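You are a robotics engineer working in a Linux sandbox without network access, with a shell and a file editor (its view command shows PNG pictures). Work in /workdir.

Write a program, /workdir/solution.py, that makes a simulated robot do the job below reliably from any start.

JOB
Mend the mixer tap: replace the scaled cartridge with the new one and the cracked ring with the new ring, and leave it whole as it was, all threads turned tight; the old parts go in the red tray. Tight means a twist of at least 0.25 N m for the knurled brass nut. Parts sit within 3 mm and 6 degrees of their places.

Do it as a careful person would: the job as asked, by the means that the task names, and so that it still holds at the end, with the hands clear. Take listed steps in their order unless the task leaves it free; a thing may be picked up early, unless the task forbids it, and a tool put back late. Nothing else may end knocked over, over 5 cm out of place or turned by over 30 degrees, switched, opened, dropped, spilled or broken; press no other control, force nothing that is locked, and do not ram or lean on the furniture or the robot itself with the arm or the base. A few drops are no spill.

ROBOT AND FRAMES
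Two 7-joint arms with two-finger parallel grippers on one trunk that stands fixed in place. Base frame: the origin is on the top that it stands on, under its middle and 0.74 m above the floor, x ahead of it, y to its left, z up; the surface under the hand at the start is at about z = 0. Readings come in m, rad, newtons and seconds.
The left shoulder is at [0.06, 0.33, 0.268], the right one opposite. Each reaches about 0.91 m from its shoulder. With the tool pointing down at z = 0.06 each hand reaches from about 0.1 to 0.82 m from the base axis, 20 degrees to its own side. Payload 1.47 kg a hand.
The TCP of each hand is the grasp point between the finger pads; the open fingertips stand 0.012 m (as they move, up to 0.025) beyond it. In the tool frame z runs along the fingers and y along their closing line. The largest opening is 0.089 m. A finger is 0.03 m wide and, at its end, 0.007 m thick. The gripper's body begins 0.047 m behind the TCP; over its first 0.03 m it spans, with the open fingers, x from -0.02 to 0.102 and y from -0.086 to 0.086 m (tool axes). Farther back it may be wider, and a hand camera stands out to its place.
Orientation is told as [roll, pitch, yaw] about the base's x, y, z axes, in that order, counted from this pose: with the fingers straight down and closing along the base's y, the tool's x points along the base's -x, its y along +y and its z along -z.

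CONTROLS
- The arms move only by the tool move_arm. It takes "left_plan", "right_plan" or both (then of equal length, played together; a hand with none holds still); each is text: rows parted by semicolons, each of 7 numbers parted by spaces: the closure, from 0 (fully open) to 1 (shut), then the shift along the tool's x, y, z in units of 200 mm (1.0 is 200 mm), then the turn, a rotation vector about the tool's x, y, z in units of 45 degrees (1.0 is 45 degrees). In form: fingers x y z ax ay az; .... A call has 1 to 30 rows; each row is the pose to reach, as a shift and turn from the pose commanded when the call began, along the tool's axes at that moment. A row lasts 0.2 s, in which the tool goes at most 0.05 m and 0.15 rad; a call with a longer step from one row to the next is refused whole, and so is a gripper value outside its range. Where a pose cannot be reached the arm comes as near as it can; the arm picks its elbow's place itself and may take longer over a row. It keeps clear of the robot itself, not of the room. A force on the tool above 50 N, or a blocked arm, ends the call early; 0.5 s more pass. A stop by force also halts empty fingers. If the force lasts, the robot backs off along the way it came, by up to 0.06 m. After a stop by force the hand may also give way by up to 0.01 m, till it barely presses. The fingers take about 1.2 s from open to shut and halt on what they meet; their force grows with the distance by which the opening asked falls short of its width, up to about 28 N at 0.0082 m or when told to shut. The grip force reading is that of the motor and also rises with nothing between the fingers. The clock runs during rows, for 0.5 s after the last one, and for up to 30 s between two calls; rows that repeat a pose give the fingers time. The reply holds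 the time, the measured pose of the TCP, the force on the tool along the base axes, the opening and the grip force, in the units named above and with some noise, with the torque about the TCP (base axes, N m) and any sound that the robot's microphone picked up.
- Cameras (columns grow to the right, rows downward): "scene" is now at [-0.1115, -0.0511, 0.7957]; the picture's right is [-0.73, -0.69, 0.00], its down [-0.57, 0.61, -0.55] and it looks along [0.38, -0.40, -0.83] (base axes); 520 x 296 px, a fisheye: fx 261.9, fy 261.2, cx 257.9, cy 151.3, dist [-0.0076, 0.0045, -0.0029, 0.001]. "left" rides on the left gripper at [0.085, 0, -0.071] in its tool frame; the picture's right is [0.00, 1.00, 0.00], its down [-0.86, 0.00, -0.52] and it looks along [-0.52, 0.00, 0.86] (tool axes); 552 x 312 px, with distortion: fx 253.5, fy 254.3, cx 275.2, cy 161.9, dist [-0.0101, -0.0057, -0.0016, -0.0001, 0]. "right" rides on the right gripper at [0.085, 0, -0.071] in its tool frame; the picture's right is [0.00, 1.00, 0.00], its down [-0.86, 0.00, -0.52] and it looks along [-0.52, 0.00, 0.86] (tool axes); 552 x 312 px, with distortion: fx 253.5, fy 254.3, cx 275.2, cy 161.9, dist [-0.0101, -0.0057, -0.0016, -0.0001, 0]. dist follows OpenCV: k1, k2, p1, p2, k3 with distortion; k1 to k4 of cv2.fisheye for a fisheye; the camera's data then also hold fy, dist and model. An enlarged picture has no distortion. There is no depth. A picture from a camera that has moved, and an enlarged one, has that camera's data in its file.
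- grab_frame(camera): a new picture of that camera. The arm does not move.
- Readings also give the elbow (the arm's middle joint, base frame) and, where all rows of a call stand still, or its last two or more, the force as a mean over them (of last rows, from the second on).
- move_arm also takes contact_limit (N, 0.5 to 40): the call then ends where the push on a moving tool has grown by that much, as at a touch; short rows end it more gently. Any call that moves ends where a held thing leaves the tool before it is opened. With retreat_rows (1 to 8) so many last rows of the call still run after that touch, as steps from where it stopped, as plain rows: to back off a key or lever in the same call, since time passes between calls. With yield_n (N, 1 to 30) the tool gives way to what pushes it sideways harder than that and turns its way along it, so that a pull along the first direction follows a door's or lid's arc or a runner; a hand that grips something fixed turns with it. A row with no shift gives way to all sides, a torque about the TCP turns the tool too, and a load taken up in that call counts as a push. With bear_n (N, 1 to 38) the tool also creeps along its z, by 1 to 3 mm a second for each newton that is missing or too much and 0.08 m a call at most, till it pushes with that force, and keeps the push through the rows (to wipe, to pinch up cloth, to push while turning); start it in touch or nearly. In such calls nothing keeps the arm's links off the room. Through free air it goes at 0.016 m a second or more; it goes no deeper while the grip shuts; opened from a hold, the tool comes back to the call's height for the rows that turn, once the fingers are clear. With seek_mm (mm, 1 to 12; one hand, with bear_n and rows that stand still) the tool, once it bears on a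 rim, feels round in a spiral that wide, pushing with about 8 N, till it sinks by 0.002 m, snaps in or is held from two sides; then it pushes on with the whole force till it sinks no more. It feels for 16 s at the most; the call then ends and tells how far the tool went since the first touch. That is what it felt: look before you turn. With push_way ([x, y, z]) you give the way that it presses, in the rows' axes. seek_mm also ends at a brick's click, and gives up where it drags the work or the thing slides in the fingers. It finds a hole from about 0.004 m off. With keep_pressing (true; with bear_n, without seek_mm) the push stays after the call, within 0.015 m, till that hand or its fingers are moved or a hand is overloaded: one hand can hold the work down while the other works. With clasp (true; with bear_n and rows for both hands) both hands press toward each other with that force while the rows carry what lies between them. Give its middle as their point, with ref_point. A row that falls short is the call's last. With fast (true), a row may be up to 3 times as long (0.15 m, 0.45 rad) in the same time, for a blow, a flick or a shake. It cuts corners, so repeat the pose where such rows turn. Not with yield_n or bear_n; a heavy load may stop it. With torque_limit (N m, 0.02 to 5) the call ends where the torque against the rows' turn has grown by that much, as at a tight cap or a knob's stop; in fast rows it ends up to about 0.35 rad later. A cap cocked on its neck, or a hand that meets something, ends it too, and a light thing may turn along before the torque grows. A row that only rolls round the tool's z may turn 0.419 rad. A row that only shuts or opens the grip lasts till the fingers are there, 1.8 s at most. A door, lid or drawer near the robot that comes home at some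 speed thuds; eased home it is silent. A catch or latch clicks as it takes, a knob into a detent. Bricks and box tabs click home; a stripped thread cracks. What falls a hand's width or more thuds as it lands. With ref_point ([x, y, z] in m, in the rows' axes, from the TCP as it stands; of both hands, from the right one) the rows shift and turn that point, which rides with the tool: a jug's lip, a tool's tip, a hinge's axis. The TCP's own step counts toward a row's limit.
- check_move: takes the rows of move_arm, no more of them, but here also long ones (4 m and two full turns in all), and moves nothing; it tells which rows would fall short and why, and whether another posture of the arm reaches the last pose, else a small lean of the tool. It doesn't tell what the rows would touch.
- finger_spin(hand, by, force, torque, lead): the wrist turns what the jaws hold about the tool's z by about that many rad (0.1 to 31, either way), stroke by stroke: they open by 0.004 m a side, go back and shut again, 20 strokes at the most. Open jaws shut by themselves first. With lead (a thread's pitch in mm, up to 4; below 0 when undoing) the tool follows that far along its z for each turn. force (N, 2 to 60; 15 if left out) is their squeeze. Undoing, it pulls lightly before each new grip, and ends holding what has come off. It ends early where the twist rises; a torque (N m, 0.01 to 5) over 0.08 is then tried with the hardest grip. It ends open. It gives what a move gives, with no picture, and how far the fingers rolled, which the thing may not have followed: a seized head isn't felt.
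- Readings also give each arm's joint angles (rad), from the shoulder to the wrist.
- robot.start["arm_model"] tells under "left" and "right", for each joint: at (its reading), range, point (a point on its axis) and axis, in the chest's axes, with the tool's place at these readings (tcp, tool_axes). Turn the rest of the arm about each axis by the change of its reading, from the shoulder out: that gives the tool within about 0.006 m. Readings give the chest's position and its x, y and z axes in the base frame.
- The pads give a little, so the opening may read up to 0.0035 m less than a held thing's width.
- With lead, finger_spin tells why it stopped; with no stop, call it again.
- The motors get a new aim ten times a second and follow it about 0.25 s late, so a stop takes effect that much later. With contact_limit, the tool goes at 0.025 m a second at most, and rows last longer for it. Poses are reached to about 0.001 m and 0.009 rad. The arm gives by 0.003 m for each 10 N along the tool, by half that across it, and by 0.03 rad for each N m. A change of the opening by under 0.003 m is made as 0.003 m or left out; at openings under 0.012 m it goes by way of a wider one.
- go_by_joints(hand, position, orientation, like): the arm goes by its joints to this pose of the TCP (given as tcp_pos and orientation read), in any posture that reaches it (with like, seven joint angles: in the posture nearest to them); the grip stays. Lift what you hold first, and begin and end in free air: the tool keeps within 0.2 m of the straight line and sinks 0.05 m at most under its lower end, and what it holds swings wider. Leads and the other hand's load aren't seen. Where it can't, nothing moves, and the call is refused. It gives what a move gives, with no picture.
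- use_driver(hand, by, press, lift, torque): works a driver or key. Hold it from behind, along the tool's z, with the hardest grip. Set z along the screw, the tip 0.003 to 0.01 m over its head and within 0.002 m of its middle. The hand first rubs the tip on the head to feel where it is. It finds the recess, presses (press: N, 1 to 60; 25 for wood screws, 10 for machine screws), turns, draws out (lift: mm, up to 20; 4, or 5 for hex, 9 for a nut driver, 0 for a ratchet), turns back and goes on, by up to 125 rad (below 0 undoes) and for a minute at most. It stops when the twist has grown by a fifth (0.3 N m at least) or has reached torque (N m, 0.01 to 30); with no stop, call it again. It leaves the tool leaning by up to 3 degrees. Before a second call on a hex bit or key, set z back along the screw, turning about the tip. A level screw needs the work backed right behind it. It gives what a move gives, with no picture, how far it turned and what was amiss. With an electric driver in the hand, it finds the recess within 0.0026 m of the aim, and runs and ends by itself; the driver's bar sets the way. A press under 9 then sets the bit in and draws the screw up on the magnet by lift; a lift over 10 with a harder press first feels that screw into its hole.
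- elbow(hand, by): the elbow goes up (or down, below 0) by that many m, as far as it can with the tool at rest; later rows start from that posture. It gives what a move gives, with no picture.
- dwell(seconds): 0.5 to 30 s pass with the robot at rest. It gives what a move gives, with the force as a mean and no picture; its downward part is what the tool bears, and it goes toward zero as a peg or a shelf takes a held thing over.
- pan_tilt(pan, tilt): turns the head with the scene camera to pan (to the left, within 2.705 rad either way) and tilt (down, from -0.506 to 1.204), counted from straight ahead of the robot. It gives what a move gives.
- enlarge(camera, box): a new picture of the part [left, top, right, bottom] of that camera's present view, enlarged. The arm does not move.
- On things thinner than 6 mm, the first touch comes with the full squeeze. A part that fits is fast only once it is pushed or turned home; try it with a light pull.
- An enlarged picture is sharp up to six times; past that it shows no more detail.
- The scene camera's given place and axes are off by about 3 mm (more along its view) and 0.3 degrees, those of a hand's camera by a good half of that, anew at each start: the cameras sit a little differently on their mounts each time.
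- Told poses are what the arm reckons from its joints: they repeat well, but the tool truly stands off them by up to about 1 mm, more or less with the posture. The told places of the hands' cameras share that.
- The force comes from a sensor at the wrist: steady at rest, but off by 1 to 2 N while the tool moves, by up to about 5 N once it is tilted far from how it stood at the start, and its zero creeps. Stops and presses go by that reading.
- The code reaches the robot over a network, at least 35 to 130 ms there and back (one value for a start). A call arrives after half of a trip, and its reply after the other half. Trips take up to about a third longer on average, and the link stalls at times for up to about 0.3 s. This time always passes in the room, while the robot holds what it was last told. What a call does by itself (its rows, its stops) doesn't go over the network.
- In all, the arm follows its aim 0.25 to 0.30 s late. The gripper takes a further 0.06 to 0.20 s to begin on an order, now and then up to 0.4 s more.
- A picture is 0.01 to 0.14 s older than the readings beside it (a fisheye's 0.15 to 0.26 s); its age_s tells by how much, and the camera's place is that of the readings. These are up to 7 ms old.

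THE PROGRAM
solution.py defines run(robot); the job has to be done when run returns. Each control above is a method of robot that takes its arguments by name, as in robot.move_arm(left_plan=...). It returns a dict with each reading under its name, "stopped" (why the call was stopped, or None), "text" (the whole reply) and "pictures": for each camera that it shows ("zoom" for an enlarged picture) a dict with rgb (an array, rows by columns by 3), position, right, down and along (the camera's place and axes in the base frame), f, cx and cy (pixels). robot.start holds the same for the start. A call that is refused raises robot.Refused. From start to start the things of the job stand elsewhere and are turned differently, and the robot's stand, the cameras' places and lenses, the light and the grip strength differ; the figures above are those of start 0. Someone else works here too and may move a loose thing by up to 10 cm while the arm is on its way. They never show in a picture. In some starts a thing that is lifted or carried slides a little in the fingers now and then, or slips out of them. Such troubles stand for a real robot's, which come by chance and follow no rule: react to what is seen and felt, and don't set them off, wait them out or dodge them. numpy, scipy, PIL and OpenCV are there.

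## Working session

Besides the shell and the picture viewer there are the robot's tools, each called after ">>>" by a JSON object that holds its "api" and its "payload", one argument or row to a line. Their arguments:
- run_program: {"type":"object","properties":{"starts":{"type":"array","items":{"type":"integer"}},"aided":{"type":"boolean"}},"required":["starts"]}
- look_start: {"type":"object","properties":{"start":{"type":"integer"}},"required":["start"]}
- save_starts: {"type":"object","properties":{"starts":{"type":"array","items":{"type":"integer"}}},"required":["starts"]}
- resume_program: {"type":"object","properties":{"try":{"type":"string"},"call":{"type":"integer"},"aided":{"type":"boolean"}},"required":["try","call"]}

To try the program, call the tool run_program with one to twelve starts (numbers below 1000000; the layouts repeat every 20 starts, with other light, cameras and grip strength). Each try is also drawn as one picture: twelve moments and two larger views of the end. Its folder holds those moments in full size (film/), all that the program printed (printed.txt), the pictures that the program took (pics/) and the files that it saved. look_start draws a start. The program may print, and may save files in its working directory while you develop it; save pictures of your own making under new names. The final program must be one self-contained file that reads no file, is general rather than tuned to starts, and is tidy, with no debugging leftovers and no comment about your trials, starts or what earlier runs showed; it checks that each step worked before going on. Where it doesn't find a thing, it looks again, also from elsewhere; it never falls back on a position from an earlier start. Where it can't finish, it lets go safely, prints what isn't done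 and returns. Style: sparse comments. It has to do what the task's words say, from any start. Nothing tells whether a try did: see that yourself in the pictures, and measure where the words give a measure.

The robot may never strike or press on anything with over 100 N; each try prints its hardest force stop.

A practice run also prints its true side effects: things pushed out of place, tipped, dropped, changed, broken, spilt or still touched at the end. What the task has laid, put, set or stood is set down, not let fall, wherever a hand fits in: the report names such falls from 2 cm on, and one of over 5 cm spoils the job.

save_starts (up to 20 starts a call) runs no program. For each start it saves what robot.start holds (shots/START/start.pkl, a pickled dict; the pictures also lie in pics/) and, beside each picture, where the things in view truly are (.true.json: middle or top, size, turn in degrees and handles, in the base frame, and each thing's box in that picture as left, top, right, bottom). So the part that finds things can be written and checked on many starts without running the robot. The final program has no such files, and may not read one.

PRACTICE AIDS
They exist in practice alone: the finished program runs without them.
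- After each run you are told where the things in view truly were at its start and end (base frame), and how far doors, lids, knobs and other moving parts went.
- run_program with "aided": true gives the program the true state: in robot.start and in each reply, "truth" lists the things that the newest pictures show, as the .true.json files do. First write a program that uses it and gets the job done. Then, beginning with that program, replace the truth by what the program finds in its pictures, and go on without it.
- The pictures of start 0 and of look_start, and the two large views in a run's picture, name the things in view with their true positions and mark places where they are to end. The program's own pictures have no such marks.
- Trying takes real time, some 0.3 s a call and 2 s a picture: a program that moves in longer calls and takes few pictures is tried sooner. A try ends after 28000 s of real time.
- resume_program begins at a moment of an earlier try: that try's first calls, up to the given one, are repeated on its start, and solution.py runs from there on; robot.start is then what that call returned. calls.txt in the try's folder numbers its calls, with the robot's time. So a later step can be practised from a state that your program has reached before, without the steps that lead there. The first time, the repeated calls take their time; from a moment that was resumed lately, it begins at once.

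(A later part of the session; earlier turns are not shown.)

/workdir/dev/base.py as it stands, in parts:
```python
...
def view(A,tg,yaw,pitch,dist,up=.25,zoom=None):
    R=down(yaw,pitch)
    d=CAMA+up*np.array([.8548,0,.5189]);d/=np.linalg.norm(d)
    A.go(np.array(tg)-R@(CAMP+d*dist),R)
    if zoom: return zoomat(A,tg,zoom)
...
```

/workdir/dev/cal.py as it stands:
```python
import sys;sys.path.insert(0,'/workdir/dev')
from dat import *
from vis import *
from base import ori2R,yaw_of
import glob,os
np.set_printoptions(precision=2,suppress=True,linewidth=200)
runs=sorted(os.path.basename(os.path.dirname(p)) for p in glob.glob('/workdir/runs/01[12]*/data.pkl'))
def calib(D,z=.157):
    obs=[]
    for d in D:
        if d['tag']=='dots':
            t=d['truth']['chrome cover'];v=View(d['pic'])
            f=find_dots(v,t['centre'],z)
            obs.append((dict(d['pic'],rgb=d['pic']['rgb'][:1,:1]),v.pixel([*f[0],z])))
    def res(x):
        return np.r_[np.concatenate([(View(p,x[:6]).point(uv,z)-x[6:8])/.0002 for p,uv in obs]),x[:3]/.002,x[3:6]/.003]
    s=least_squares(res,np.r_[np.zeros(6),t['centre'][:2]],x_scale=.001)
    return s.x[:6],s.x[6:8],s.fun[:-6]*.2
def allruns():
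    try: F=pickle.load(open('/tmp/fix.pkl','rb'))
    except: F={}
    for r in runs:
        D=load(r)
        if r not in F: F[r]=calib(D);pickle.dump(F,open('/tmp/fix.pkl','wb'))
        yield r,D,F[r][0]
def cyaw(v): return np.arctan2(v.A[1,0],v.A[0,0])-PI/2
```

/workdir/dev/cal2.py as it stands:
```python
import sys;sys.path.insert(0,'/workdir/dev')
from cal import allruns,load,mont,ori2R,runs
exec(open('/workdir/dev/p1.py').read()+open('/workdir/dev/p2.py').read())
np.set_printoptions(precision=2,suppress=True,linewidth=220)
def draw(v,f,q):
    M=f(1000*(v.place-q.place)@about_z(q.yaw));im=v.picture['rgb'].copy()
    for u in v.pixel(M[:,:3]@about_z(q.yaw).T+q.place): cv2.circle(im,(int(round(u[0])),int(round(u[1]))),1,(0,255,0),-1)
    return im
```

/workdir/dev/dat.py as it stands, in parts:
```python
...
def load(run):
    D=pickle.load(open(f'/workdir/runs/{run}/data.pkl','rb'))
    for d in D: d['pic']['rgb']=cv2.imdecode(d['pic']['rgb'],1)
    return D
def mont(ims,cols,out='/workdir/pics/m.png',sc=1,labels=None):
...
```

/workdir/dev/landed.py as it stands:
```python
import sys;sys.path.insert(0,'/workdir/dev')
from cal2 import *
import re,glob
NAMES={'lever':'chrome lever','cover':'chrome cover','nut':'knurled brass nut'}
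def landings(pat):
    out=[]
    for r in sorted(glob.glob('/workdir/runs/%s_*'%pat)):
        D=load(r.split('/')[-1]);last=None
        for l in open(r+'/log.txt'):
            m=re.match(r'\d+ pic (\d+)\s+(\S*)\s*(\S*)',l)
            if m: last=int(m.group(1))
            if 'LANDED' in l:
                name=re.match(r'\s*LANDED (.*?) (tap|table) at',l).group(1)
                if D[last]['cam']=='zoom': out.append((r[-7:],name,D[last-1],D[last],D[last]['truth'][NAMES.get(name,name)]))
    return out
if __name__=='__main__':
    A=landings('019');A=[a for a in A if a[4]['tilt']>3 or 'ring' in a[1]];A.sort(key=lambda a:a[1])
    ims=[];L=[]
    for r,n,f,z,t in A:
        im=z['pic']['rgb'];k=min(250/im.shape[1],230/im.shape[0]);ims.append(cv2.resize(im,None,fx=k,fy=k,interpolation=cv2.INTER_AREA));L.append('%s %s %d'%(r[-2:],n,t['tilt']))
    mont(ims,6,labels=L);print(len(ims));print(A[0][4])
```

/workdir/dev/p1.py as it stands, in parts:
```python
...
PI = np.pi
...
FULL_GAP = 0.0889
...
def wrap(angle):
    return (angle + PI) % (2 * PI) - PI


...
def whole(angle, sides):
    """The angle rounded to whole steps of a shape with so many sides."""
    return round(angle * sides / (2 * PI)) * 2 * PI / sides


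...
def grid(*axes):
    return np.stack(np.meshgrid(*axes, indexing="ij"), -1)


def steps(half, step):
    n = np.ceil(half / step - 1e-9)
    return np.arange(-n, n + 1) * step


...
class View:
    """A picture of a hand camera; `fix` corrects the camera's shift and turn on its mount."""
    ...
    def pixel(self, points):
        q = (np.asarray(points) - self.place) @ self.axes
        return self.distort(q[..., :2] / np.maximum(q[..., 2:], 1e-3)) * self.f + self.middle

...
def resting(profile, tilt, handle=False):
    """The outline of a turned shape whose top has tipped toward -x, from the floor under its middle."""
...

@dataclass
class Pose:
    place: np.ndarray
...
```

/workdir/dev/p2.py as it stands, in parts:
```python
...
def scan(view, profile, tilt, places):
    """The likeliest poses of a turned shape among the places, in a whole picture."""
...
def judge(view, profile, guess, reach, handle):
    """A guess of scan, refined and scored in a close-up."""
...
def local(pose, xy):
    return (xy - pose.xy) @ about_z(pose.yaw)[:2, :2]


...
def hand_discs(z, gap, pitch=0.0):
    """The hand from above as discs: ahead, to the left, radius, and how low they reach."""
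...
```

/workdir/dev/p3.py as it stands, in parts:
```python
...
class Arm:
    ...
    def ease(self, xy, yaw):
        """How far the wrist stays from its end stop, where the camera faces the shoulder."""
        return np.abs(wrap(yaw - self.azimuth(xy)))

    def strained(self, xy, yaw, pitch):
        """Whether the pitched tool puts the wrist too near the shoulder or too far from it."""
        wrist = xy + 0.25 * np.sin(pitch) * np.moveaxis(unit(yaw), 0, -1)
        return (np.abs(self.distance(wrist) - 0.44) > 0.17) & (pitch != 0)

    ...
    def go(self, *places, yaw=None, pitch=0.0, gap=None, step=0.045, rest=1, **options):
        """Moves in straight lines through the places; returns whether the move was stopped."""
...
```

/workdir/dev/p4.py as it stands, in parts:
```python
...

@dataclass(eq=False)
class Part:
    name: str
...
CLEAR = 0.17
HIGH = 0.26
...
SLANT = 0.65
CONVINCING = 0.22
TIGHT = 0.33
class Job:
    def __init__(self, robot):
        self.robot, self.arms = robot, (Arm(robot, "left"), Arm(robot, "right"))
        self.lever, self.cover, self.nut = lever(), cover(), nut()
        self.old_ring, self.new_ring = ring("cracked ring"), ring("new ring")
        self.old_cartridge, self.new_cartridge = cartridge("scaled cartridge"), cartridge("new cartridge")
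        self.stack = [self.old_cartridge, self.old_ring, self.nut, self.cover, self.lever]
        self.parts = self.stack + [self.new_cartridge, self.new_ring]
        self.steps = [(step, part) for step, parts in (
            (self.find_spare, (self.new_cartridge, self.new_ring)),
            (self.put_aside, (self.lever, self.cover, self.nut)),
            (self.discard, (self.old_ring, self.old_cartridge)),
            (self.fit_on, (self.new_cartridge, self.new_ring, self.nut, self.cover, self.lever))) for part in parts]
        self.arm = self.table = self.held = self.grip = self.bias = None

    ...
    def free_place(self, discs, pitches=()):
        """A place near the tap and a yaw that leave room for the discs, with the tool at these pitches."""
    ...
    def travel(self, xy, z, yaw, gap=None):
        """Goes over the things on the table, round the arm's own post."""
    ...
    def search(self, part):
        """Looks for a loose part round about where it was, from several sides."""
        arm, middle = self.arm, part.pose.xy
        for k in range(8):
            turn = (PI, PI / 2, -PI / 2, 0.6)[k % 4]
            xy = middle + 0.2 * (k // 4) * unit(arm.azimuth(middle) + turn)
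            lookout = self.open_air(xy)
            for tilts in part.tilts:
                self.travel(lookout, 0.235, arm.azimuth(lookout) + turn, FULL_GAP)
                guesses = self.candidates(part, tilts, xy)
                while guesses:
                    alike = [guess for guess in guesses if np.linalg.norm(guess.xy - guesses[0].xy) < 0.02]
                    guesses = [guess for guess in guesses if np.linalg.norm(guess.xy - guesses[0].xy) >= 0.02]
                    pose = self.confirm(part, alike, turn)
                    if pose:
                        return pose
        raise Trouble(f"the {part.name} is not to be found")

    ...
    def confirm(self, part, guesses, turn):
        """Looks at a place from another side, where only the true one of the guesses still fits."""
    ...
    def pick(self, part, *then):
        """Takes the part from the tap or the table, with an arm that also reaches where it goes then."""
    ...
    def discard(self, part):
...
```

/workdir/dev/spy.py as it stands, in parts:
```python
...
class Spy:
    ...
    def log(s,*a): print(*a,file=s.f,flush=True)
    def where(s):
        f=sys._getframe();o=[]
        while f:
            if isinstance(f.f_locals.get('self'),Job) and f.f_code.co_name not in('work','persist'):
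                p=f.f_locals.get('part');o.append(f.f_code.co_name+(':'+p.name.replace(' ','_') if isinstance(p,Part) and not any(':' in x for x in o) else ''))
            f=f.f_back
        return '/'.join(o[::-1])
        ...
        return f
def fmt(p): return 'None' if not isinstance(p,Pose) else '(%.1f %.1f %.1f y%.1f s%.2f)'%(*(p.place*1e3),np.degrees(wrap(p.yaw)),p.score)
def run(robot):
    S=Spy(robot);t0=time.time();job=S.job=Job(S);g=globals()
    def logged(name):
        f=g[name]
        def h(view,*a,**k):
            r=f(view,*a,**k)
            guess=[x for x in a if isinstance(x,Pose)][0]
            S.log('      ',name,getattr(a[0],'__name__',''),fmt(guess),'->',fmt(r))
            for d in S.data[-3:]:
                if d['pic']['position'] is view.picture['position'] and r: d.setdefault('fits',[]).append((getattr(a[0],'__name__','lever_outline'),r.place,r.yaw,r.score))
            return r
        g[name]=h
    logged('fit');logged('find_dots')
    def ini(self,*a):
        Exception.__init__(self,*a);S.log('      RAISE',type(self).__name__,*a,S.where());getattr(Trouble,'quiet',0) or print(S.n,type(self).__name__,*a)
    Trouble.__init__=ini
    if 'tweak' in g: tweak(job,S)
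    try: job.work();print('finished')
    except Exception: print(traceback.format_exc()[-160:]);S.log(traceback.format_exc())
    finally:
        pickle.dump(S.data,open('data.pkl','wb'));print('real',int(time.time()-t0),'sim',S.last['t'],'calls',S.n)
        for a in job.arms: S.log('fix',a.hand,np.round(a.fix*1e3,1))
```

```bash
cd /workdir && cat > dev/ed.py <<'E'
def sub(k, old, new):
    path='/workdir/dev/p%d.py'%k if isinstance(k,int) else k
    s=open(path).read(); assert s.count(old)==1,(path,old[:70],s.count(old)); open(path,'w').write(s.replace(old,new))
E
python3 - <<'E'
import sys;sys.path.insert(0,'/workdir/dev')
from ed import sub
sub(4,'''        merit -= arm.ease(places, yaws[:, None]) < (1.4 if pitches else 0.8)
        merit -= sum(arm.strained(places, yaws[:, None], pitch) for pitch in pitches)
''','''        ease = arm.ease(places, yaws[:, None])
        merit -= np.abs(ease - 1.8) > 0.3 if pitches else ease < 0.8
        merit -= sum(arm.strained(places, yaws[:, None], pitch) for pitch in pitches)
''')
sub(4,'''    def travel(self, xy, z, yaw, gap=None):
        """Goes over the things on the table, round the arm's own post."""
        arm = self.arm
        here = arm.place[:2]
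''','''    def travel(self, xy, z, yaw, gap=None, pitch=0.0):
        """Goes over the things on the table, round the arm's own post."""
        arm = self.arm
        here, hand = arm.place[:2], dict(yaw=yaw, pitch=pitch, gap=gap)
''')
sub(4,"[*xy, z], yaw=yaw, gap=gap, rest=2)","[*xy, z], rest=2, **hand)")
sub(4,"[*b, level], yaw=yaw, gap=gap, rest=0)","[*b, level], rest=0, **hand)")
sub(4,"[*xy, max(z, CLEAR)], [*xy, z], yaw=yaw, rest=2)","[*xy, max(z, CLEAR)], [*xy, z], rest=2, **hand)")
sub(4,'''        discs = hand_discs(0.03, gap, last) + hand_discs(0.03, gap, -SLANT) + [(0, 0, 0.04, 0)]
        xy, heading = self.free_place(discs + [(a, 0, 0.03, 0) for a in (-0.07, 0.07) if part.handle], (last, -SLANT))
        if not tips:
            heading += whole(yaw - pose.yaw, 2)
        arm.go([*(place + 0.4 * back)[:2], place[2] + 0.04], [*(place + 0.4 * back)[:2], HIGH], rest=0)
        arm.go([*xy, HIGH], yaw=heading, pitch=pitch, rest=0)
        arm.go([*xy, 0.09], yaw=heading, pitch=last)
''','''        pitches = -SLANT, max(last, SLANT)
        discs = [disc for slant in pitches for disc in hand_discs(0.03, gap, slant)]
        xy, heading = self.free_place(discs + [(a, 0, 0.04, 0) for a in (-0.05, 0, 0.05)], pitches)
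        heading += 0 if tips else whole(yaw - pose.yaw, 2)
        arm.go(place + 0.5 * back + [0, 0, 0.01], [*(place + 0.5 * back)[:2], HIGH], rest=0)
        self.travel(xy, HIGH, heading, pitch=pitch)
        arm.go([*xy, 0.09], yaw=heading, pitch=last)
''')
E
dev/mk; cat > /tmp/d.py <<'E'
import sys,time;sys.path.insert(0,'/workdir/dev')
from cal2 import *
import glob
PROF=dict(ring=[(11,0),(17,0),(17,8),(11,8)],cartridge=[(0,0),(15,0),(15,34),(10,34),(10,44),(5.3,44),(5.3,66),(0,66)])
R=sorted(glob.glob('/workdir/runs/017_*')+glob.glob('/workdir/runs/019_*'))[int(sys.argv[1])::2]
for r in R:
    D=load(r.split('/')[-1]);o=[]
    for i,d in enumerate(D):
        if 'find_spare' in d['tag'] and 'candidates' in d['tag'] and d['cam']!='zoom':
            name='new ring' if 'ring' in d['tag'] else 'new cartridge';t=d['truth'][name];kind=name.split()[1]
            v=View(d['pic'],d['fix']);c=np.array(t['centre'][:2]);h=d['hand'];aim=np.array(d['read'][h+'_tcp_pos'][:2])
            places=aim+grid(steps(.17,.002),steps(.17,.002)).reshape(-1,2);places=np.c_[places,0*places[:,0]+.004]
            t0=time.time();P=scan(v,PROF[kind],0,places)
            s=' '.join('%.2f@%d'%(p.score,1e3*np.linalg.norm(p.xy-c)) for p in P)
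            near=[p for p in P if np.linalg.norm(p.xy-c)<.01]
            for z in D[i+1:i+5]:
                vz=View(z['pic'],z['fix']);u=vz.pixel(np.r_[c,.01]);H,W=z['pic']['rgb'].shape[:2]
                if near and abs(u[0]/W-.5)<.2 and abs(u[1]/H-.5)<.35:
                    s+=' => %.2f'%judge(vz,PROF[kind],near[0],.005,False).score;break
            o.append('%s[%s]'%(kind[0],s))
    print(r[-2:],*o,flush=True)
E
python3 /tmp/d.py 0 > /tmp/d0 & python3 /tmp/d.py 1 > /tmp/d1; wait; cat /tmp/d0 /tmp/d1
```

```text
20 c[0.32@1 0.23@59 0.09@193 => 0.44] r[0.43@2 0.36@65 0.12@170 => 0.67]
22 c[0.25@67 0.21@2 0.04@213 => 0.30] r[0.41@1 0.22@76 0.06@121 => 0.59]
24 c[0.29@1 0.23@61 0.05@212 => 0.37] r[0.42@1 0.32@66 0.07@177 => 0.58]
26 c[0.26@1 0.20@58 0.08@231 => 0.42] r[0.41@1 0.32@65 0.09@179 => 0.61]
28 c[0.26@69 0.17@2 0.07@203 => 0.27] r[0.38@0 0.19@79 0.08@173 => 0.64]
30 c[0.23@59 0.22@1 0.07@185 => 0.36] r[0.41@1 0.26@66 0.09@158 => 0.61]
32 c[0.25@63 0.17@2 0.05@223 => 0.34] r[0.47@1 0.19@73 0.06@37 => 0.66]
34 c[0.27@61 0.24@1 0.07@227 => 0.39] r[0.48@0 0.26@69 0.08@96 => 0.69]
36 c[0.26@1 0.23@61 0.10@230 => 0.37] r[0.38@0 0.29@67 0.09@173 => 0.60]
38 c[0.32@71 0.20@1 0.03@40 => 0.26] r[0.45@1 0.16@79 0.07@98 => 0.66]
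21 c[0.26@67 0.24@1 0.08@208 => 0.30] c[0.30@74 0.17@0 0.08@25 => 0.30] c[0.29@2 0.23@56 0.06@235 => 0.43] r[0.45@1 0.24@78 0.07@34 => 0.72]
23 c[0.27@0 0.24@62 0.08@151 => 0.34] r[0.42@0 0.28@68 0.12@116 => 0.61]
25 c[0.27@70 0.20@2 0.04@41 => 0.24] r[0.48@0 0.19@77 0.06@98 => 0.56]
27 c[0.26@1 0.23@59 0.06@30 => 0.36] r[0.44@1 0.31@66 0.09@38 => 0.63]
29 c[0.25@65 0.21@2 0.05@94 => 0.34] r[0.49@1 0.25@75 0.06@37 => 0.72]
31 c[0.26@3 0.23@63 0.06@191 => 0.35] r[0.43@0 0.30@69 0.09@146 => 0.58]
33 c[0.24@69 0.21@3 0.04@38 => 0.28] r[0.44@1 0.22@76 0.06@92 => 0.58]
35 c[0.24@67 0.20@3 0.06@36 => 0.29] r[0.40@0 0.22@74 0.07@55 => 0.64]
37 c[0.27@65 0.19@1 0.08@213 => 0.33] r[0.44@0 0.22@73 0.08@76 => 0.65]
39 c[0.22@63 0.19@1 0.08@25 => 0.32] r[0.42@0 0.22@71 0.12@56 => 0.60]
```

```bash
cd /workdir && cat > /tmp/e.py <<'E'
import sys,time,pickle,os;sys.path.insert(0,'/workdir/dev')
from landed import *
V=dict(a=[(0,0),(15,0),(15,34),(10,34),(10,44),(5.3,44),(5.3,66),(0,66)],b=[(0,0),(15,0),(15,34),(10,34),(10,44),(0,44)],
 c=[(0,1),(15,1),(15,33),(10,34),(10,43),(0,44)],d=[(0,1),(15,1),(14.7,33.5),(10,34),(9.6,43.5),(0,44)])
RING=[(11,0),(17,0),(17,8),(11,8)]
out={k:[[],[]] for k in V};rc=[]
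if sys.argv[1]=='u':
  for r in sorted(glob.glob('/workdir/runs/017_*')+glob.glob('/workdir/runs/019_*')):
    D=load(r.split('/')[-1])
    for i,d in enumerate(D):
        if 'find_spare:new_cart' in d['tag'] and 'candidates' in d['tag'] and d['cam']!='zoom':
          for j,name in enumerate(('new cartridge','new ring')):
            c=np.array(d['truth'][name]['centre'][:2])
            for z in D[i+1:i+5]:
                vz=View(z['pic'],z['fix']);u=vz.pixel(np.r_[c,.01]);H,W=z['pic']['rgb'].shape[:2]
                if abs(u[0]/W-.5)<.3 and abs(u[1]/H-.5)<.4:
                    for k in V: out[k][j].append(judge(vz,V[k],Pose(np.r_[c,.004]),.005 if j==0 else .025,False).score)
                    if j==0: rc.append(judge(vz,RING,Pose(np.r_[c,.004]),.025,False).score)
                    break
          break
  for k in V: print(k,np.sort(out[k][0]),'\n  ring as cart',np.sort(out[k][1]))
  print('cart as ring',np.sort(rc))
else:
  for r,n,f,z,t in landings('019'):
    if 'cart' in n and t['tilt']>60:
        v=View(f['pic'],f['fix']);vz=View(z['pic'],z['fix']);c=np.array(t['centre'][:2]);zf=min([0,.004,.016],key=lambda a:abs(a-t['foot_top_z'][0]));o=[]
        places=c+grid(steps(.04,.002),steps(.04,.002)).reshape(-1,2);places=np.c_[places,0*places[:,0]+zf]
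        for k in V:
            p=scan(v,V[k],PI/2,places)[0];q=judge(vz,V[k],p,.005,False);u=judge(vz,V[k],scan(v,V[k],0,places)[0],.005,False)
            o.append('%s %.2f/%.2f y%d d%d up%.2f'%(k,p.score,q.score,np.degrees(wrap(q.yaw)),1e3*np.linalg.norm(q.xy-c),u.score))
        print(r[-2:],n[:3],t['tilt'],*o,sep=' | ')
E
python3 /tmp/e.py u > /tmp/d0 & python3 /tmp/e.py l > /tmp/d1; wait; cat /tmp/d0 /tmp/d1
```

```text
a [] 
  ring as cart []
b [] 
  ring as cart []
c [] 
  ring as cart []
d [] 
  ring as cart []
cart as ring []
32 | new | 90 | a 0.09/0.14 y-26 d12 up0.08 | b 0.12/0.20 y-31 d21 up0.15 | c 0.11/-0.03 y74 d26 up0.15 | d 0.12/0.20 y-84 d17 up0.15
33 | new | 90 | a 0.24/0.38 y-53 d2 up0.17 | b 0.26/0.27 y126 d22 up0.12 | c 0.28/0.32 y-53 d11 up0.12 | d 0.28/0.33 y-53 d11 up0.12
34 | new | 90 | a 0.12/0.12 y-177 d28 up0.13 | b 0.14/0.17 y36 d40 up0.17 | c 0.14/0.16 y37 d41 up0.19 | d 0.13/0.16 y36 d41 up0.17
35 | new | 90 | a 0.14/0.25 y82 d2 up0.05 | b 0.23/0.41 y-96 d21 up0.04 | c 0.23/0.25 y-96 d21 up0.02 | d 0.23/0.30 y-96 d21 up0.05
35 | sca | 90 | a 0.17/0.33 y-76 d2 up0.02 | b 0.23/0.31 y-76 d12 up0.03 | c 0.18/0.20 y-76 d11 up0.01 | d 0.19/0.22 y-77 d11 up0.04
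37 | new | 90 | a 0.19/0.33 y-116 d1 up0.15 | b 0.23/0.37 y-116 d11 up0.20 | c 0.22/0.26 y-115 d11 up0.15 | d 0.23/0.27 y62 d21 up0.15
37 | sca | 90 | a 0.19/0.28 y-47 d31 up0.10 | b 0.22/0.35 y-46 d20 up0.13 | c 0.22/0.32 y132 d9 up0.14 | d 0.23/0.35 y133 d10 up0.15
38 | new | 90 | a 0.16/0.43 y30 d0 up0.02 | b 0.20/0.50 y30 d10 up0.04 | c 0.20/0.11 y-147 d21 up0.02 | d 0.22/0.20 y-148 d21 up0.01
39 | new | 90 | a 0.18/0.52 y-105 d1 up0.03 | b 0.21/0.58 y-105 d11 up-0.00 | c 0.16/0.25 y73 d20 up-0.03 | d 0.17/0.28 y74 d20 up-0.02
39 | sca | 90 | a 0.22/0.39 y-55 d2 up0.10 | b 0.21/0.39 y-55 d10 up0.01 | c 0.20/0.34 y-55 d10 up0.02 | d 0.22/0.37 y-55 d10 up0.01
```

```bash
cd /workdir && sed -i "s/'find_spare:new_cart' in d\['tag'\]/'find_spare' in d['tag'] and 'cartr' in d['tag']/" /tmp/e.py && python3 /tmp/e.py u; cat > /tmp/f.py <<'E'
import sys;sys.path.insert(0,'/workdir/dev')
from landed import *
A=[(0,0),(15,0),(15,34),(10,34),(10,44),(5.3,44),(5.3,66),(0,66)]
ims=[];L=[]
for r,n,f,z,t in landings('019'):
    if 'cart' in n and t['tilt']>60:
        v=View(f['pic'],f['fix']);vz=View(z['pic'],z['fix']);c=np.array(t['centre'][:2]);zf=min([0,.004,.016],key=lambda a:abs(a-t['foot_top_z'][0]))
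        places=c+grid(steps(.04,.002),steps(.04,.002)).reshape(-1,2);places=np.c_[places,0*places[:,0]+zf]
        q=judge(vz,A,scan(v,A,PI/2,places)[0],.005,False)
        im=draw(vz,resting(A,PI/2),q);k=min(330/im.shape[1],260/im.shape[0]);ims.append(cv2.resize(im,None,fx=k,fy=k,interpolation=cv2.INTER_AREA));L.append('%s %.2f %s'%(r[-2:],q.score,t['foot_top_z']))
mont(ims,4,labels=L)
E
python3 /tmp/f.py
```

```text
a [0.24 0.26 0.27 0.28 0.28 0.3  0.3  0.32 0.33 0.34 0.34 0.35 0.36 0.36 0.36 0.36 0.38 0.39 0.42 0.43] 
  ring as cart [0.2  0.21 0.24 0.25 0.25 0.25 0.26 0.26 0.26 0.26 0.27 0.27 0.27 0.28 0.28 0.3  0.3  0.31 0.31 0.33]
b [0.27 0.29 0.29 0.3  0.3  0.33 0.34 0.34 0.35 0.37 0.38 0.42 0.45 0.45 0.47 0.47 0.49 0.49 0.53 0.55] 
  ring as cart [0.31 0.31 0.33 0.33 0.34 0.34 0.34 0.35 0.35 0.36 0.36 0.37 0.37 0.37 0.37 0.41 0.42 0.42 0.43 0.43]
c [0.28 0.29 0.31 0.31 0.32 0.33 0.34 0.36 0.37 0.38 0.39 0.45 0.46 0.48 0.49 0.49 0.5  0.51 0.54 0.55] 
  ring as cart [0.27 0.29 0.29 0.31 0.32 0.32 0.32 0.32 0.32 0.32 0.33 0.33 0.34 0.35 0.35 0.35 0.36 0.38 0.38 0.4 ]
d [0.26 0.26 0.27 0.28 0.29 0.29 0.31 0.31 0.33 0.34 0.37 0.39 0.42 0.44 0.44 0.44 0.45 0.48 0.5  0.54] 
  ring as cart [0.25 0.26 0.26 0.27 0.28 0.28 0.28 0.28 0.28 0.28 0.29 0.29 0.29 0.3  0.31 0.32 0.32 0.33 0.34 0.34]
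cart as ring [0.15 0.18 0.18 0.19 0.19 0.19 0.19 0.19 0.2  0.21 0.22 0.22 0.23 0.25 0.27 0.27 0.28 0.29 0.32 0.37]
```

View /workdir/pics/m.png

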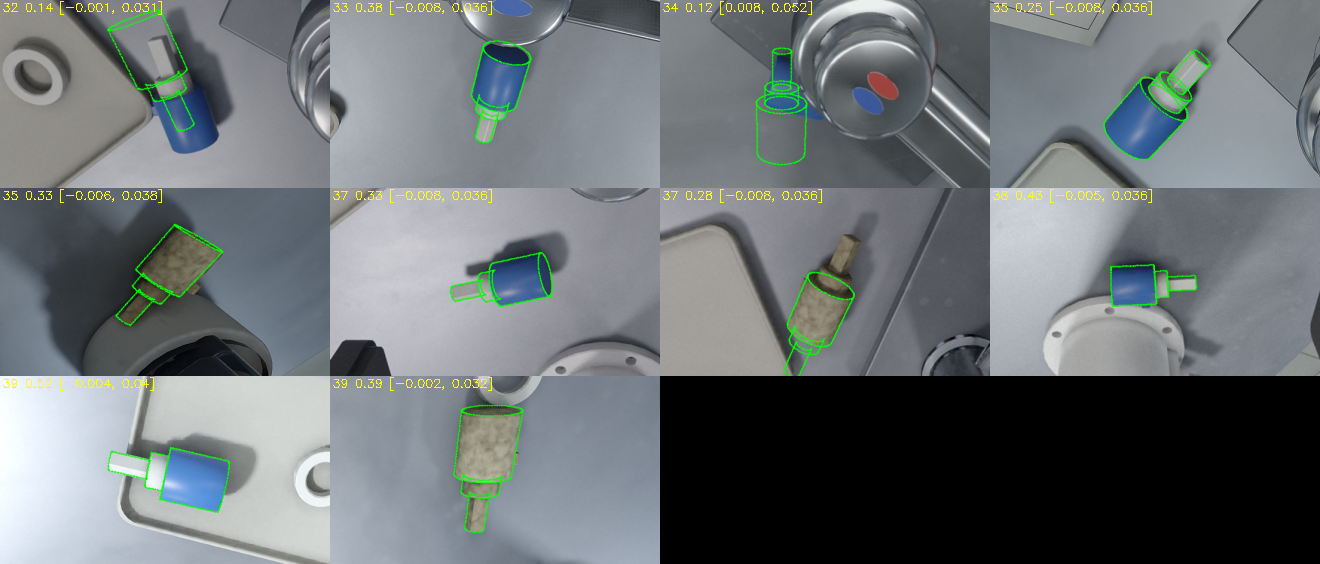

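```bash
cd /workdir && python3 - <<'E'
import sys;sys.path.insert(0,'/workdir/dev')
from ed import sub
sub(4,'''                    alike = [guess for guess in guesses if np.linalg.norm(guess.xy - guesses[0].xy) < 0.02]
                    guesses = [guess for guess in guesses if np.linalg.norm(guess.xy - guesses[0].xy) >= 0.02]
                    pose = self.confirm(part, alike, turn)
                    if pose:
                        return pose
''','''                    alike = [guess for guess in guesses if np.linalg.norm(guess.xy - guesses[0].xy) < 0.04]
                    pose = self.confirm(part, alike, turn)
                    if pose:
                        return pose
                    guesses = [guess for guess in guesses if guess not in alike]
''')
sub(1,'''@dataclass
class Pose''','''@dataclass(eq=False)
class Pose''')
sub(4,'CONVINCING = 0.22','CONVINCING = 0.19')
sub(4,'(self.find_spare, (self.new_cartridge, self.new_ring))','(self.find_spare, (self.new_ring, self.new_cartridge))')
s=open('/workdir/dev/spy.py').read()
s=s.replace("""    logged('fit');logged('find_dots')""","""    logged('fit');logged('find_dots');logged('judge')""")
s=s.replace("and r: d.setdefault","and r and name!='judge' and hasattr(a[0],'__name__') and a[0].__name__!='outline': d.setdefault")
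s=s.replace("""            S.log('      ',name,""","""            if name=='judge':
                for d in S.data[-2:]:
                    if d['pic']['position'] is view.picture['position']: d['judge']=(a[0],r.place,r.yaw,r.tilt,r.score,a[3])
            if getattr(a[0],'__name__','')!='outline': S.log('      ',name,""")
s=s.replace("y%.1f s%.2f)'%(*(p.place*1e3),np.degrees(wrap(p.yaw)),p.score)","y%.1f s%.2f%s)'%(*(p.place*1e3),np.degrees(wrap(p.yaw)),p.score,' t%d'%np.degrees(p.tilt) if p.tilt else '')")
open('/workdir/dev/spy.py','w').write(s)
E
cat > dev/dropper.py <<'E'

NAMES={'lever':'chrome lever','cover':'chrome cover','nut':'knurled brass nut'}
class Dropper:
    """opens the fingers after a given number of carrying rows and reports it like a slip"""
    def __init__(s,job,S):
        s.job=job;s.S=S;s.left=None;s.r=S._r;S._r=s;s.start=s.r.start;s.Refused=s.r.Refused
    def __getattr__(s,n): return getattr(s.r,n)
    def move_arm(s,**kw):
        job=s.job;key=[k for k in kw if k.endswith('plan')][0];w=s.S.where()
        if s.left is None or not job.held or not job.arm.load or len(kw)>1 or 'pull_off' in w or 'rescue' in w: return s.r.move_arm(**kw)
        rows=kw[key].split(';')
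        if len(rows)<=s.left: s.left-=len(rows);return s.r.move_arm(**kw)
        k=s.left;s.left=None
        rows=rows[:k+2]
        c='%.4f '%max(0,1-(job.held.width+0.012)/FULL_GAP)
        rows=[r if i<k-1 else c+r.split(' ',1)[1] for i,r in enumerate(rows)]
        s.r.move_arm(**{key:';'.join(rows)})
        r=dict(s.r.move_arm(**{key:c+'0 0 0 0 0 0;'+c+'0 0 0 0 0 0'}));r['stopped']='the held thing left the tool';s.S.log('      TESTDROP',job.held.name,k)
        s.S.T.pop(NAMES.get(job.held.name,job.held.name),None)
        return r
def seed_of(S): return int(S.start['pictures']['left']['rgb'].astype(np.int64).sum())
def watch(job,S):
    def truth(part):
        t=S.T.get(NAMES.get(part.name,part.name))
        return t and 'rel%s y%d t%d z%d'%(np.round(local(job.tap,np.array(t['centre'][:2]))*1e3).astype(int),t['yaw'],t['tilt'],1e3*t['foot_top_z'][0])
    search=job.search
    def s2(part):
        n=S.n;first='find_spare' in S.where()
        try: p=search(part)
        except Trouble: print('  lost',part.name,truth(part));raise
        line='  found %s in %d: rel%s y%d t%d s%.2f | true %s'%(part.name,S.n-n,np.round(local(job.tap,p.xy)*1e3).astype(int),np.degrees(wrap(p.yaw)),np.degrees(p.tilt),p.score,truth(part))
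        S.log('     ',S.n,line)
        if not first or S.n-n>16: print(S.n,line)
        return p
    job.search=s2
E
cat > dev/t5.py <<'E'
def tweak(job,S):
    D=Dropper(job,S);rng=np.random.default_rng(seed_of(S));watch(job,S)
    chosen=set(rng.choice(10,3,replace=False));pick=job.pick;seen=[]
    def p2(part,*then):
        D.left=None;pick(part,*then)
        k=12-len(job.steps)-2
        if k in chosen: chosen.discard(k);D.left=int(rng.integers(0,14))
    job.pick=p2
E
dev/mk dev/dropper.py dev/t5.py
```

```text
(no output)
```

>>> {"api": "run_program", "payload": {
  "starts": [20,21,22,23],
  "aided": true
}}

```text
start 20: the program ran to its end; ended at 237 s after 155 calls; force stops 0; side effects: none; picture: runs/023_start20/film.png
truly, at the start (base frame, m): mixer tap body middle [0.233, -0.371, 0.054], turned -100.0 degrees; new cartridge middle [0.262, -0.045, 0.037], turned -109.0 degrees; new ring middle [0.241, -0.112, 0.008], turned -109.0 degrees; chrome cover middle [0.244, -0.31, 0.113], turned -100.0 degrees; chrome lever middle [0.237, -0.345, 0.147], turned -100.0 degrees; scrap tray top [0.298, -0.698, 0.004], turned -53.0 degrees; leaflet middle [0.468, -0.294, 0.133], turned -86.0 degrees; parts tray middle [0.252, -0.079, 0.006], turned -109.0 degrees
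truly, at the end (base frame, m): mixer tap body middle [0.232, -0.371, 0.054], turned -100.0 degrees; new cartridge middle [0.262, -0.045, 0.037], turned -109.0 degrees; new ring middle [0.241, -0.112, 0.008], turned -109.0 degrees; chrome cover middle [0.243, -0.31, 0.113], turned -100.0 degrees; chrome lever middle [0.159, -0.316, 0.014], turned -52.0 degrees; scaled cartridge middle [0.241, -0.309, 0.111], turned -100.0 degrees; scrap tray top [0.298, -0.698, 0.004], turned -53.0 degrees; parts tray middle [0.252, -0.079, 0.006], turned -109.0 degrees; leaflet middle [0.468, -0.294, 0.133], turned -86.0 degrees
69   found new cartridge in 30: rel[-264  -27] y-109 t0 s0.33 | true rel[-264  -28] y-109 t0 z4
81 Slipped it slipped out of the fingers
104 Miss the fingers did not get the lever
116   found lever in 8: rel[  -1 -108] y-52 t0 s1.00 | true rel[ 22 -82] y-52 t0 z0
118 Miss the right hand cannot reach [ 0.14 -0.29  0.26]
125   found lever in 7: rel[  -1 -108] y-52 t0 s1.00 | true rel[ 22 -82] y-52 t0 z0
127 Miss the right hand cannot reach [ 0.14 -0.29  0.26]
134   found lever in 7: rel[  -1 -108] y-52 t0 s1.00 | true rel[ 22 -82] y-52 t0 z0
136 Miss the right hand cannot reach [ 0.14 -0.29  0.26]
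143   found lever in 7: rel[  -1 -108] y-52 t0 s1.00 | true rel[ 22 -82] y-52 t0 z0
145 Miss the right hand cannot reach [ 0.14 -0.29  0.26]
152   found lever in 7: rel[  -1 -108] y-52 t0 s1.00 | true rel[ 22 -82] y-52 t0 z0
154 Miss the right hand cannot reach [ 0.14 -0.29  0.26]
 675, in play
    raise Miss(f"the {self.hand} hand cannot reach {np.round(poses[-1][0], 2)}")
<run_path>.Miss: the right hand cannot reach [ 0.14 -0.29  0.26]

real 256 sim 236.7 calls 154

start 21: the program ran to its end; ended at 957 s after 524 calls; force stops 0; side effects: none; picture: runs/023_start21/film.png
truly, at the start (base frame, m): mixer tap body middle [0.219, 0.054, 0.054], turned -74.0 degrees; new cartridge middle [0.279, 0.34, 0.037], turned -82.0 degrees; new ring middle [0.291, 0.271, 0.008], turned -82.0 degrees; chrome cover middle [0.202, 0.114, 0.113], turned -74.0 degrees; chrome lever middle [0.212, 0.08, 0.147], turned -74.0 degrees; scrap tray top [0.266, -0.251, 0.004], turned -85.0 degrees; leaflet middle [0.514, 0.026, 0.133], turned -82.0 degrees; parts tray middle [0.286, 0.306, 0.006], turned -82.0 degrees; red tray middle [0.266, -0.251, 0.013], turned -85.0 degrees
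truly, at the end (base frame, m): mixer tap body middle [0.215, 0.063, 0.054], turned -73.0 degrees; new cartridge middle [0.196, 0.122, 0.111], turned -73.0 degrees; chrome cover middle [0.197, 0.123, 0.113], turned -72.0 degrees; chrome lever middle [0.207, 0.089, 0.147], turned -75.0 degrees; scaled cartridge middle [0.261, -0.206, 0.037], turned -90.0 degrees; cracked ring middle [0.269, -0.258, 0.008], turned -90.0 degrees; scrap tray top [0.266, -0.251, 0.004], turned -85.0 degrees; red towel middle [0.399, 0.69, 0.023], its own corners [[0.438, 0.72, 0.006], [0.444, 0.807, 0.015], [0.411, 0.677, 0.056], [0.321, 0.573, 0.001]], 20% lying open
140 Slipped it slipped out of the fingers
155   found nut in 14: rel[  8 123] y0 t0 s0.76 | true rel[  8 123] y-32 t0 z0
236 Slipped it slipped out of the fingers
256   found new cartridge in 15: rel[-64 101] y2 t90 s0.38 | true rel[-64 100] y-87 t90 z-3
284   found new cartridge in 15: rel[-464  126] y-28 t90 s0.23 | true rel[-465  127] y-119 t90 z-8
363   found new cartridge in 68: rel[-499  119] y-165 t0 s0.36 | true rel[-501  119] y-164 t0 z0
405 Slipped it slipped out of the fingers
415   found new ring in 9: rel[-187  112] y0 t0 s0.67 | true rel[-186  113] y33 t0 z4
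finished
real 1208 sim 956.5 calls 521

start 22: the program ran to its end; ended at 207 s after 163 calls; force stops 0; side effects: none; picture: runs/023_start22/film.png
truly, at the start (base frame, m): mixer tap body middle [0.405, 0.065, 0.054], turned -126.0 degrees; new cartridge middle [0.407, 0.344, 0.037], turned -88.0 degrees; new ring middle [0.411, 0.274, 0.008], turned -88.0 degrees; chrome cover middle [0.441, 0.115, 0.113], turned -126.0 degrees; chrome lever middle [0.42, 0.087, 0.147], turned -126.0 degrees; scrap tray top [0.344, -0.27, 0.004], turned -76.0 degrees; parts tray middle [0.41, 0.309, 0.006], turned -88.0 degrees; leaflet middle [0.632, -0.025, 0.133], turned -89.0 degrees; red tray middle [0.344, -0.27, 0.013], turned -76.0 degrees
truly, at the end (base frame, m): mixer tap body middle [0.403, 0.066, 0.054], turned -125.0 degrees; new cartridge middle [0.407, 0.344, 0.037], turned -88.0 degrees; new ring middle [0.411, 0.274, 0.008], turned -88.0 degrees; chrome cover middle [0.439, 0.117, 0.113], turned -125.0 degrees; chrome lever middle [0.479, 0.046, 0.022], turned 64.0 degrees; scaled cartridge middle [0.438, 0.118, 0.111], turned -125.0 degrees; scrap tray top [0.344, -0.27, 0.004], turned -76.0 degrees; leaflet middle [0.632, -0.025, 0.133], turned -89.0 degrees; parts tray middle [0.41, 0.309, 0.006], turned -88.0 degrees
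66 Slipped it slipped out of the fingers
162 Trouble the lever is not to be found
  lost lever rel[34 71] y64 t90 z-1
~~~~^^^^^^
  File "solution.py", line 1059, in search
    raise Trouble(f"the {part.name} is not to be found")
<run_path>.Trouble: the lever is not to be found

real 253 sim 203.4 calls 162

start 23: the program ran to its end; ended at 1278 s after 634 calls; force stops 0; side effects: mixer cover on the floor; picture: runs/023_start23/film.png
truly, at the start (base frame, m): mixer tap body middle [0.238, -0.255, 0.054], turned -133.0 degrees; new cartridge middle [0.335, 0.054, 0.037], turned -82.0 degrees; new ring middle [0.347, -0.015, 0.008], turned -82.0 degrees; chrome cover middle [0.28, -0.21, 0.113], turned -133.0 degrees; chrome lever middle [0.256, -0.235, 0.147], turned -133.0 degrees; leaflet middle [0.536, -0.15, 0.133], turned -89.0 degrees; parts tray middle [0.342, 0.02, 0.006], turned -82.0 degrees; red tray middle [0.256, -0.561, 0.013], turned -97.0 degrees
truly, at the end (base frame, m): mixer tap body middle [0.236, -0.256, 0.054], turned -132.0 degrees; new cartridge middle [0.276, -0.209, 0.111], turned -132.0 degrees; new ring middle [0.277, -0.21, 0.116], turned 146.0 degrees; knurled brass nut middle [0.277, -0.21, 0.111], turned 6.0 degrees; chrome cover middle [-0.171, -1.15, -0.722], turned -123.0 degrees; chrome lever middle [0.302, -0.366, 0.014], turned -150.0 degrees; scaled cartridge middle [0.261, -0.519, 0.037], turned 150.0 degrees; cracked ring middle [0.256, -0.565, 0.008], turned 117.0 degrees; scrap tray top [0.255, -0.563, 0.004], turned -97.0 degrees; parts tray middle [0.342, 0.02, 0.006], turned -82.0 degrees; leaflet middle [0.536, -0.15, 0.133], turned -89.0 degrees; red towel middle [0.399, 0.39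, 0.023], its own corners [[0.438, 0.42, 0.006], [0.444, 0.507, 0.015], [0.411, 0.377, 0.056], [0.321, 0.273, 0.001]], 20% lying open
68   found new cartridge in 30: rel[-233 -137] y-83 t0 s0.36 | true rel[-231 -139] y-82 t0 z4
82 Slipped it slipped out of the fingers
91   found lever in 8: rel[ 63 138] y-167 t0 s1.00 | true rel[ 92 118] y-167 t0 z0
280 Slipped it slipped out of the fingers
294   found nut in 13: rel[165 190] y0 t0 s0.69 | true rel[165 189] y-112 t0 z0
360 Miss the nut is not home
443 Slipped it slipped out of the fingers
632 Trouble the cover is not to be found
  lost cover rel[996 301] y-123 t180 z-740
~~~~^^^^^^
  File "solution.py", line 1059, in search
    raise Trouble(f"the {part.name} is not to be found")
<run_path>.Trouble: the cover is not to be found

real 1768 sim 1263.1 calls 632
```

```bash
cd /workdir && dev/lg 023_start20 36 70 150 | grep -v "travel r" ; echo; grep -E "unscrew" runs/023_start21/log.txt | sed 's/, /,/g; s/put_aside.pick:nut.//' | cut -c1-170 | head -36
```

```text
 judge (230.0 -18.0 4.0 y0.0 s0.06) -> (233.1 -8.2 4.0 y0.0 s0.05)
 judge (240.2 -112.0 4.0 y0.0 s0.66) -> (240.6 -112.1 4.0 y0.0 s0.68)
 39 found new ring in 9: rel[-194 -38] y0 t0 s0.68 | true rel[-195 -37] y-109 t0 z4
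 judge (262.0 -46.0 4.0 y0.0 s0.34) -> (263.4 -45.4 4.0 y0.0 s0.41)
 judge (238.0 -26.0 4.0 y0.0 s0.04) -> (233.5 -23.7 4.0 y0.0 s0.02)
 judge (96.0 24.0 .0 y0.0 s0.04) -> (86.9 26.4 .0 y0.0 s0.02)
 judge (263.4 -45.4 4.0 y0.0 s0.41) -> (263.4 -45.5 4.0 y0.0 s0.32)
 fit shoulder (263.4 -45.5 4.0 y0.0 s0.32) -> (263.3 -45.5 4.0 y0.0 s0.36)
 judge (258.0 -34.0 4.0 y-67.5 s0.10 t90) -> (258.1 -32.8 4.0 y-64.7 s0.07 t90)
 judge (274.0 -62.0 4.0 y123.7 s0.09 t90) -> (270.3 -57.9 4.0 y124.8 s0.12 t90)
 judge (358.0 -112.0 .0 y-22.5 s0.06 t90) -> (361.5 -116.0 .0 y-18.6 s0.04 t90)
 judge (264.0 -46.0 4.0 y0.0 s0.24) -> (263.1 -45.5 4.0 y0.0 s0.29)
 judge (280.0 -78.0 4.0 y0.0 s0.05) -> (274.6 -78.4 4.0 y0.0 s0.07)
 judge (96.0 16.0 .0 y0.0 s0.04) -> (86.2 18.4 .0 y0.0 s0.05)
 judge (263.1 -45.5 4.0 y0.0 s0.29) -> (263.1 -45.5 4.0 y0.0 s0.31)
 fit shoulder (263.1 -45.5 4.0 y0.0 s0.31) -> (263.4 -45.7 4.0 y0.0 s0.33)
 69 found new cartridge in 30: rel[-264 -27] y-109 t0 s0.33 | true rel[-264 -28] y-109 t0 z4

109 143.1 unscrew l   [0.2015,0.117,0.1259] [-0.001,0.002,1.841] F [-0.4,0.2,-0.6] M [-0.03,-0.05,0.0] g 0.0677 0
110 147.4 unscrew l   [0.2016,0.1165,0.1261] [0.0,0.004,-0.384] F [0.0,0.2,-0.1] M [-0.03,0.01,0.0] g 0.0677 0
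111 149.4 unscrew l   [0.2017,0.1164,0.1262] [0.0,0.004,-0.384] F [-1.4,-2.5,0.1] M [0.01,-0.03,0.01] g 0.0455 28
112 154.1 unscrew l  {'torque_limit': 0.5} [0.201,0.1168,0.1273] [0.004,-0.003,2.248] F [0.3,-0.7,-0.2] M [0.0,0.33,0.01] g 0.0455 27
113 158.6 unscrew l  {'torque_limit': 0.5} [0.2014,0.1162,0.1278] [-0.002,-0.003,-1.66] F [-2.7,-1.7,1.3] M [-0.29,-0.65,0.04] g 0.0455 28
114 159.8 unscrew l   [0.2007,0.117,0.128] [-0.002,-0.002,-1.658] F [2.9,-6.0,-9.3] M [0.1,0.54,0.04] g 0.0455 27
115 162.5 unscrew l   [0.2007,0.1172,0.1279] [-0.004,-0.004,-1.648] F [-0.1,-0.4,0.0] M [0.06,0.0,0.01] g 0.068 0
116 167.2 unscrew l   [0.2016,0.1169,0.1295] [-0.002,-0.003,1.983] F [0.0,0.1,0.2] M [-0.01,0.0,0.0] g 0.068 0
117 171.7 unscrew l   [0.2017,0.1171,0.1281] [0.0,-0.002,-0.387] F [0.7,0.4,0.3] M [-0.06,0.11,0.01] g 0.068 0
118 173.7 unscrew l   [0.2017,0.117,0.1281] [0.0,-0.002,-0.386] F [1.0,-1.3,0.5] M [-0.1,0.22,-0.04] g 0.0452 28
119 178.4 unscrew l  {'torque_limit': 0.5} [0.2005,0.1182,0.1291] [0.004,-0.01,2.246] F [-3.5,5.7,3.0] M [-0.1,0.02,-0.01] g 0.0452 27
120 182.8 unscrew l  {'torque_limit': 0.5} [0.2007,0.1163,0.1297] [-0.001,0.003,-1.667] F [-1.2,0.3,0.5] M [-0.04,0.55,0.05] g 0.0452 27
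121 184.1 unscrew l   [0.2011,0.1167,0.1298] [0.0,0.002,-1.667] F [0.9,-4.7,-8.2] M [-0.03,0.53,0.05] g 0.0452 28
122 186.2 unscrew l   [0.2011,0.1167,0.1295] [0.0,0.002,-1.665] F [-0.1,-0.4,-0.1] M [0.06,-0.02,0.01] g 0.068 0
123 190.9 unscrew l   [0.2019,0.1173,0.1313] [-0.002,0.0,1.981] F [0.1,0.3,0.3] M [-0.03,0.02,0.0] g 0.068 0
124 195.3 unscrew l   [0.2019,0.1167,0.1298] [0.0,0.002,-0.391] F [0.2,-0.2,0.4] M [0.03,0.04,0.01] g 0.068 0
125 197.4 unscrew l   [0.2021,0.1172,0.1297] [0.002,0.002,-0.391] F [0.2,0.9,0.4] M [-0.08,0.04,0.01] g 0.0455 28
126 202.0 unscrew l  {'torque_limit': 0.5} [0.2008,0.1184,0.1308] [0.002,-0.007,2.246] F [-3.7,6.3,4.2] M [-0.03,0.15,-0.02] g 0.0455 27
127 206.5 unscrew l  {'torque_limit': 0.5} [0.201,0.1169,0.1315] [0.0,-0.003,-1.667] F [-0.5,0.3,3.1] M [0.05,0.05,-0.03] g 0.0455 28
128 207.7 unscrew l   [0.201,0.1169,0.1315] [0.0,-0.003,-1.667] F [0.4,-1.8,-6.1] M [-0.01,-0.05,0.02] g 0.0455 28
129 209.4 unscrew l   [0.201,0.1169,0.1315] [0.0,-0.003,-1.667] F [0.0,-0.1,0.1] M [0.01,0.0,0.0] g 0.068 0
130 214.1 unscrew l   [0.2018,0.117,0.1333] [0.0,0.0,1.983] F [0.3,-0.4,0.0] M [0.06,0.04,0.0] g 0.068 0
131 218.5 unscrew l   [0.201,0.1169,0.1315] [0.004,-0.002,-0.386] F [0.1,0.3,-0.3] M [-0.04,0.02,0.0] g 0.068 0
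132 220.6 unscrew l   [0.2014,0.1177,0.1315] [0.005,-0.002,-0.385] F [0.8,3.7,1.3] M [-0.05,0.03,-0.01] g 0.0459 28
133 225.2 unscrew l  {'torque_limit': 0.5} [0.2012,0.1179,0.1323] [0.002,-0.007,2.248] F [0.3,4.4,1.6] M [-0.02,-0.01,-0.04] g 0.0459 27
134 229.7 unscrew l  {'torque_limit': 0.5} [0.2017,0.1172,0.133] [-0.002,-0.002,-1.669] F [-1.7,0.7,0.2] M [0.04,0.08,0.0] g 0.0459 27
135 231.0 unscrew l   [0.2015,0.117,0.1344] [-0.002,0.0,-1.669] F [-1.1,2.4,-1.2] M [0.1,0.02,0.0] g 0.0459 28
```

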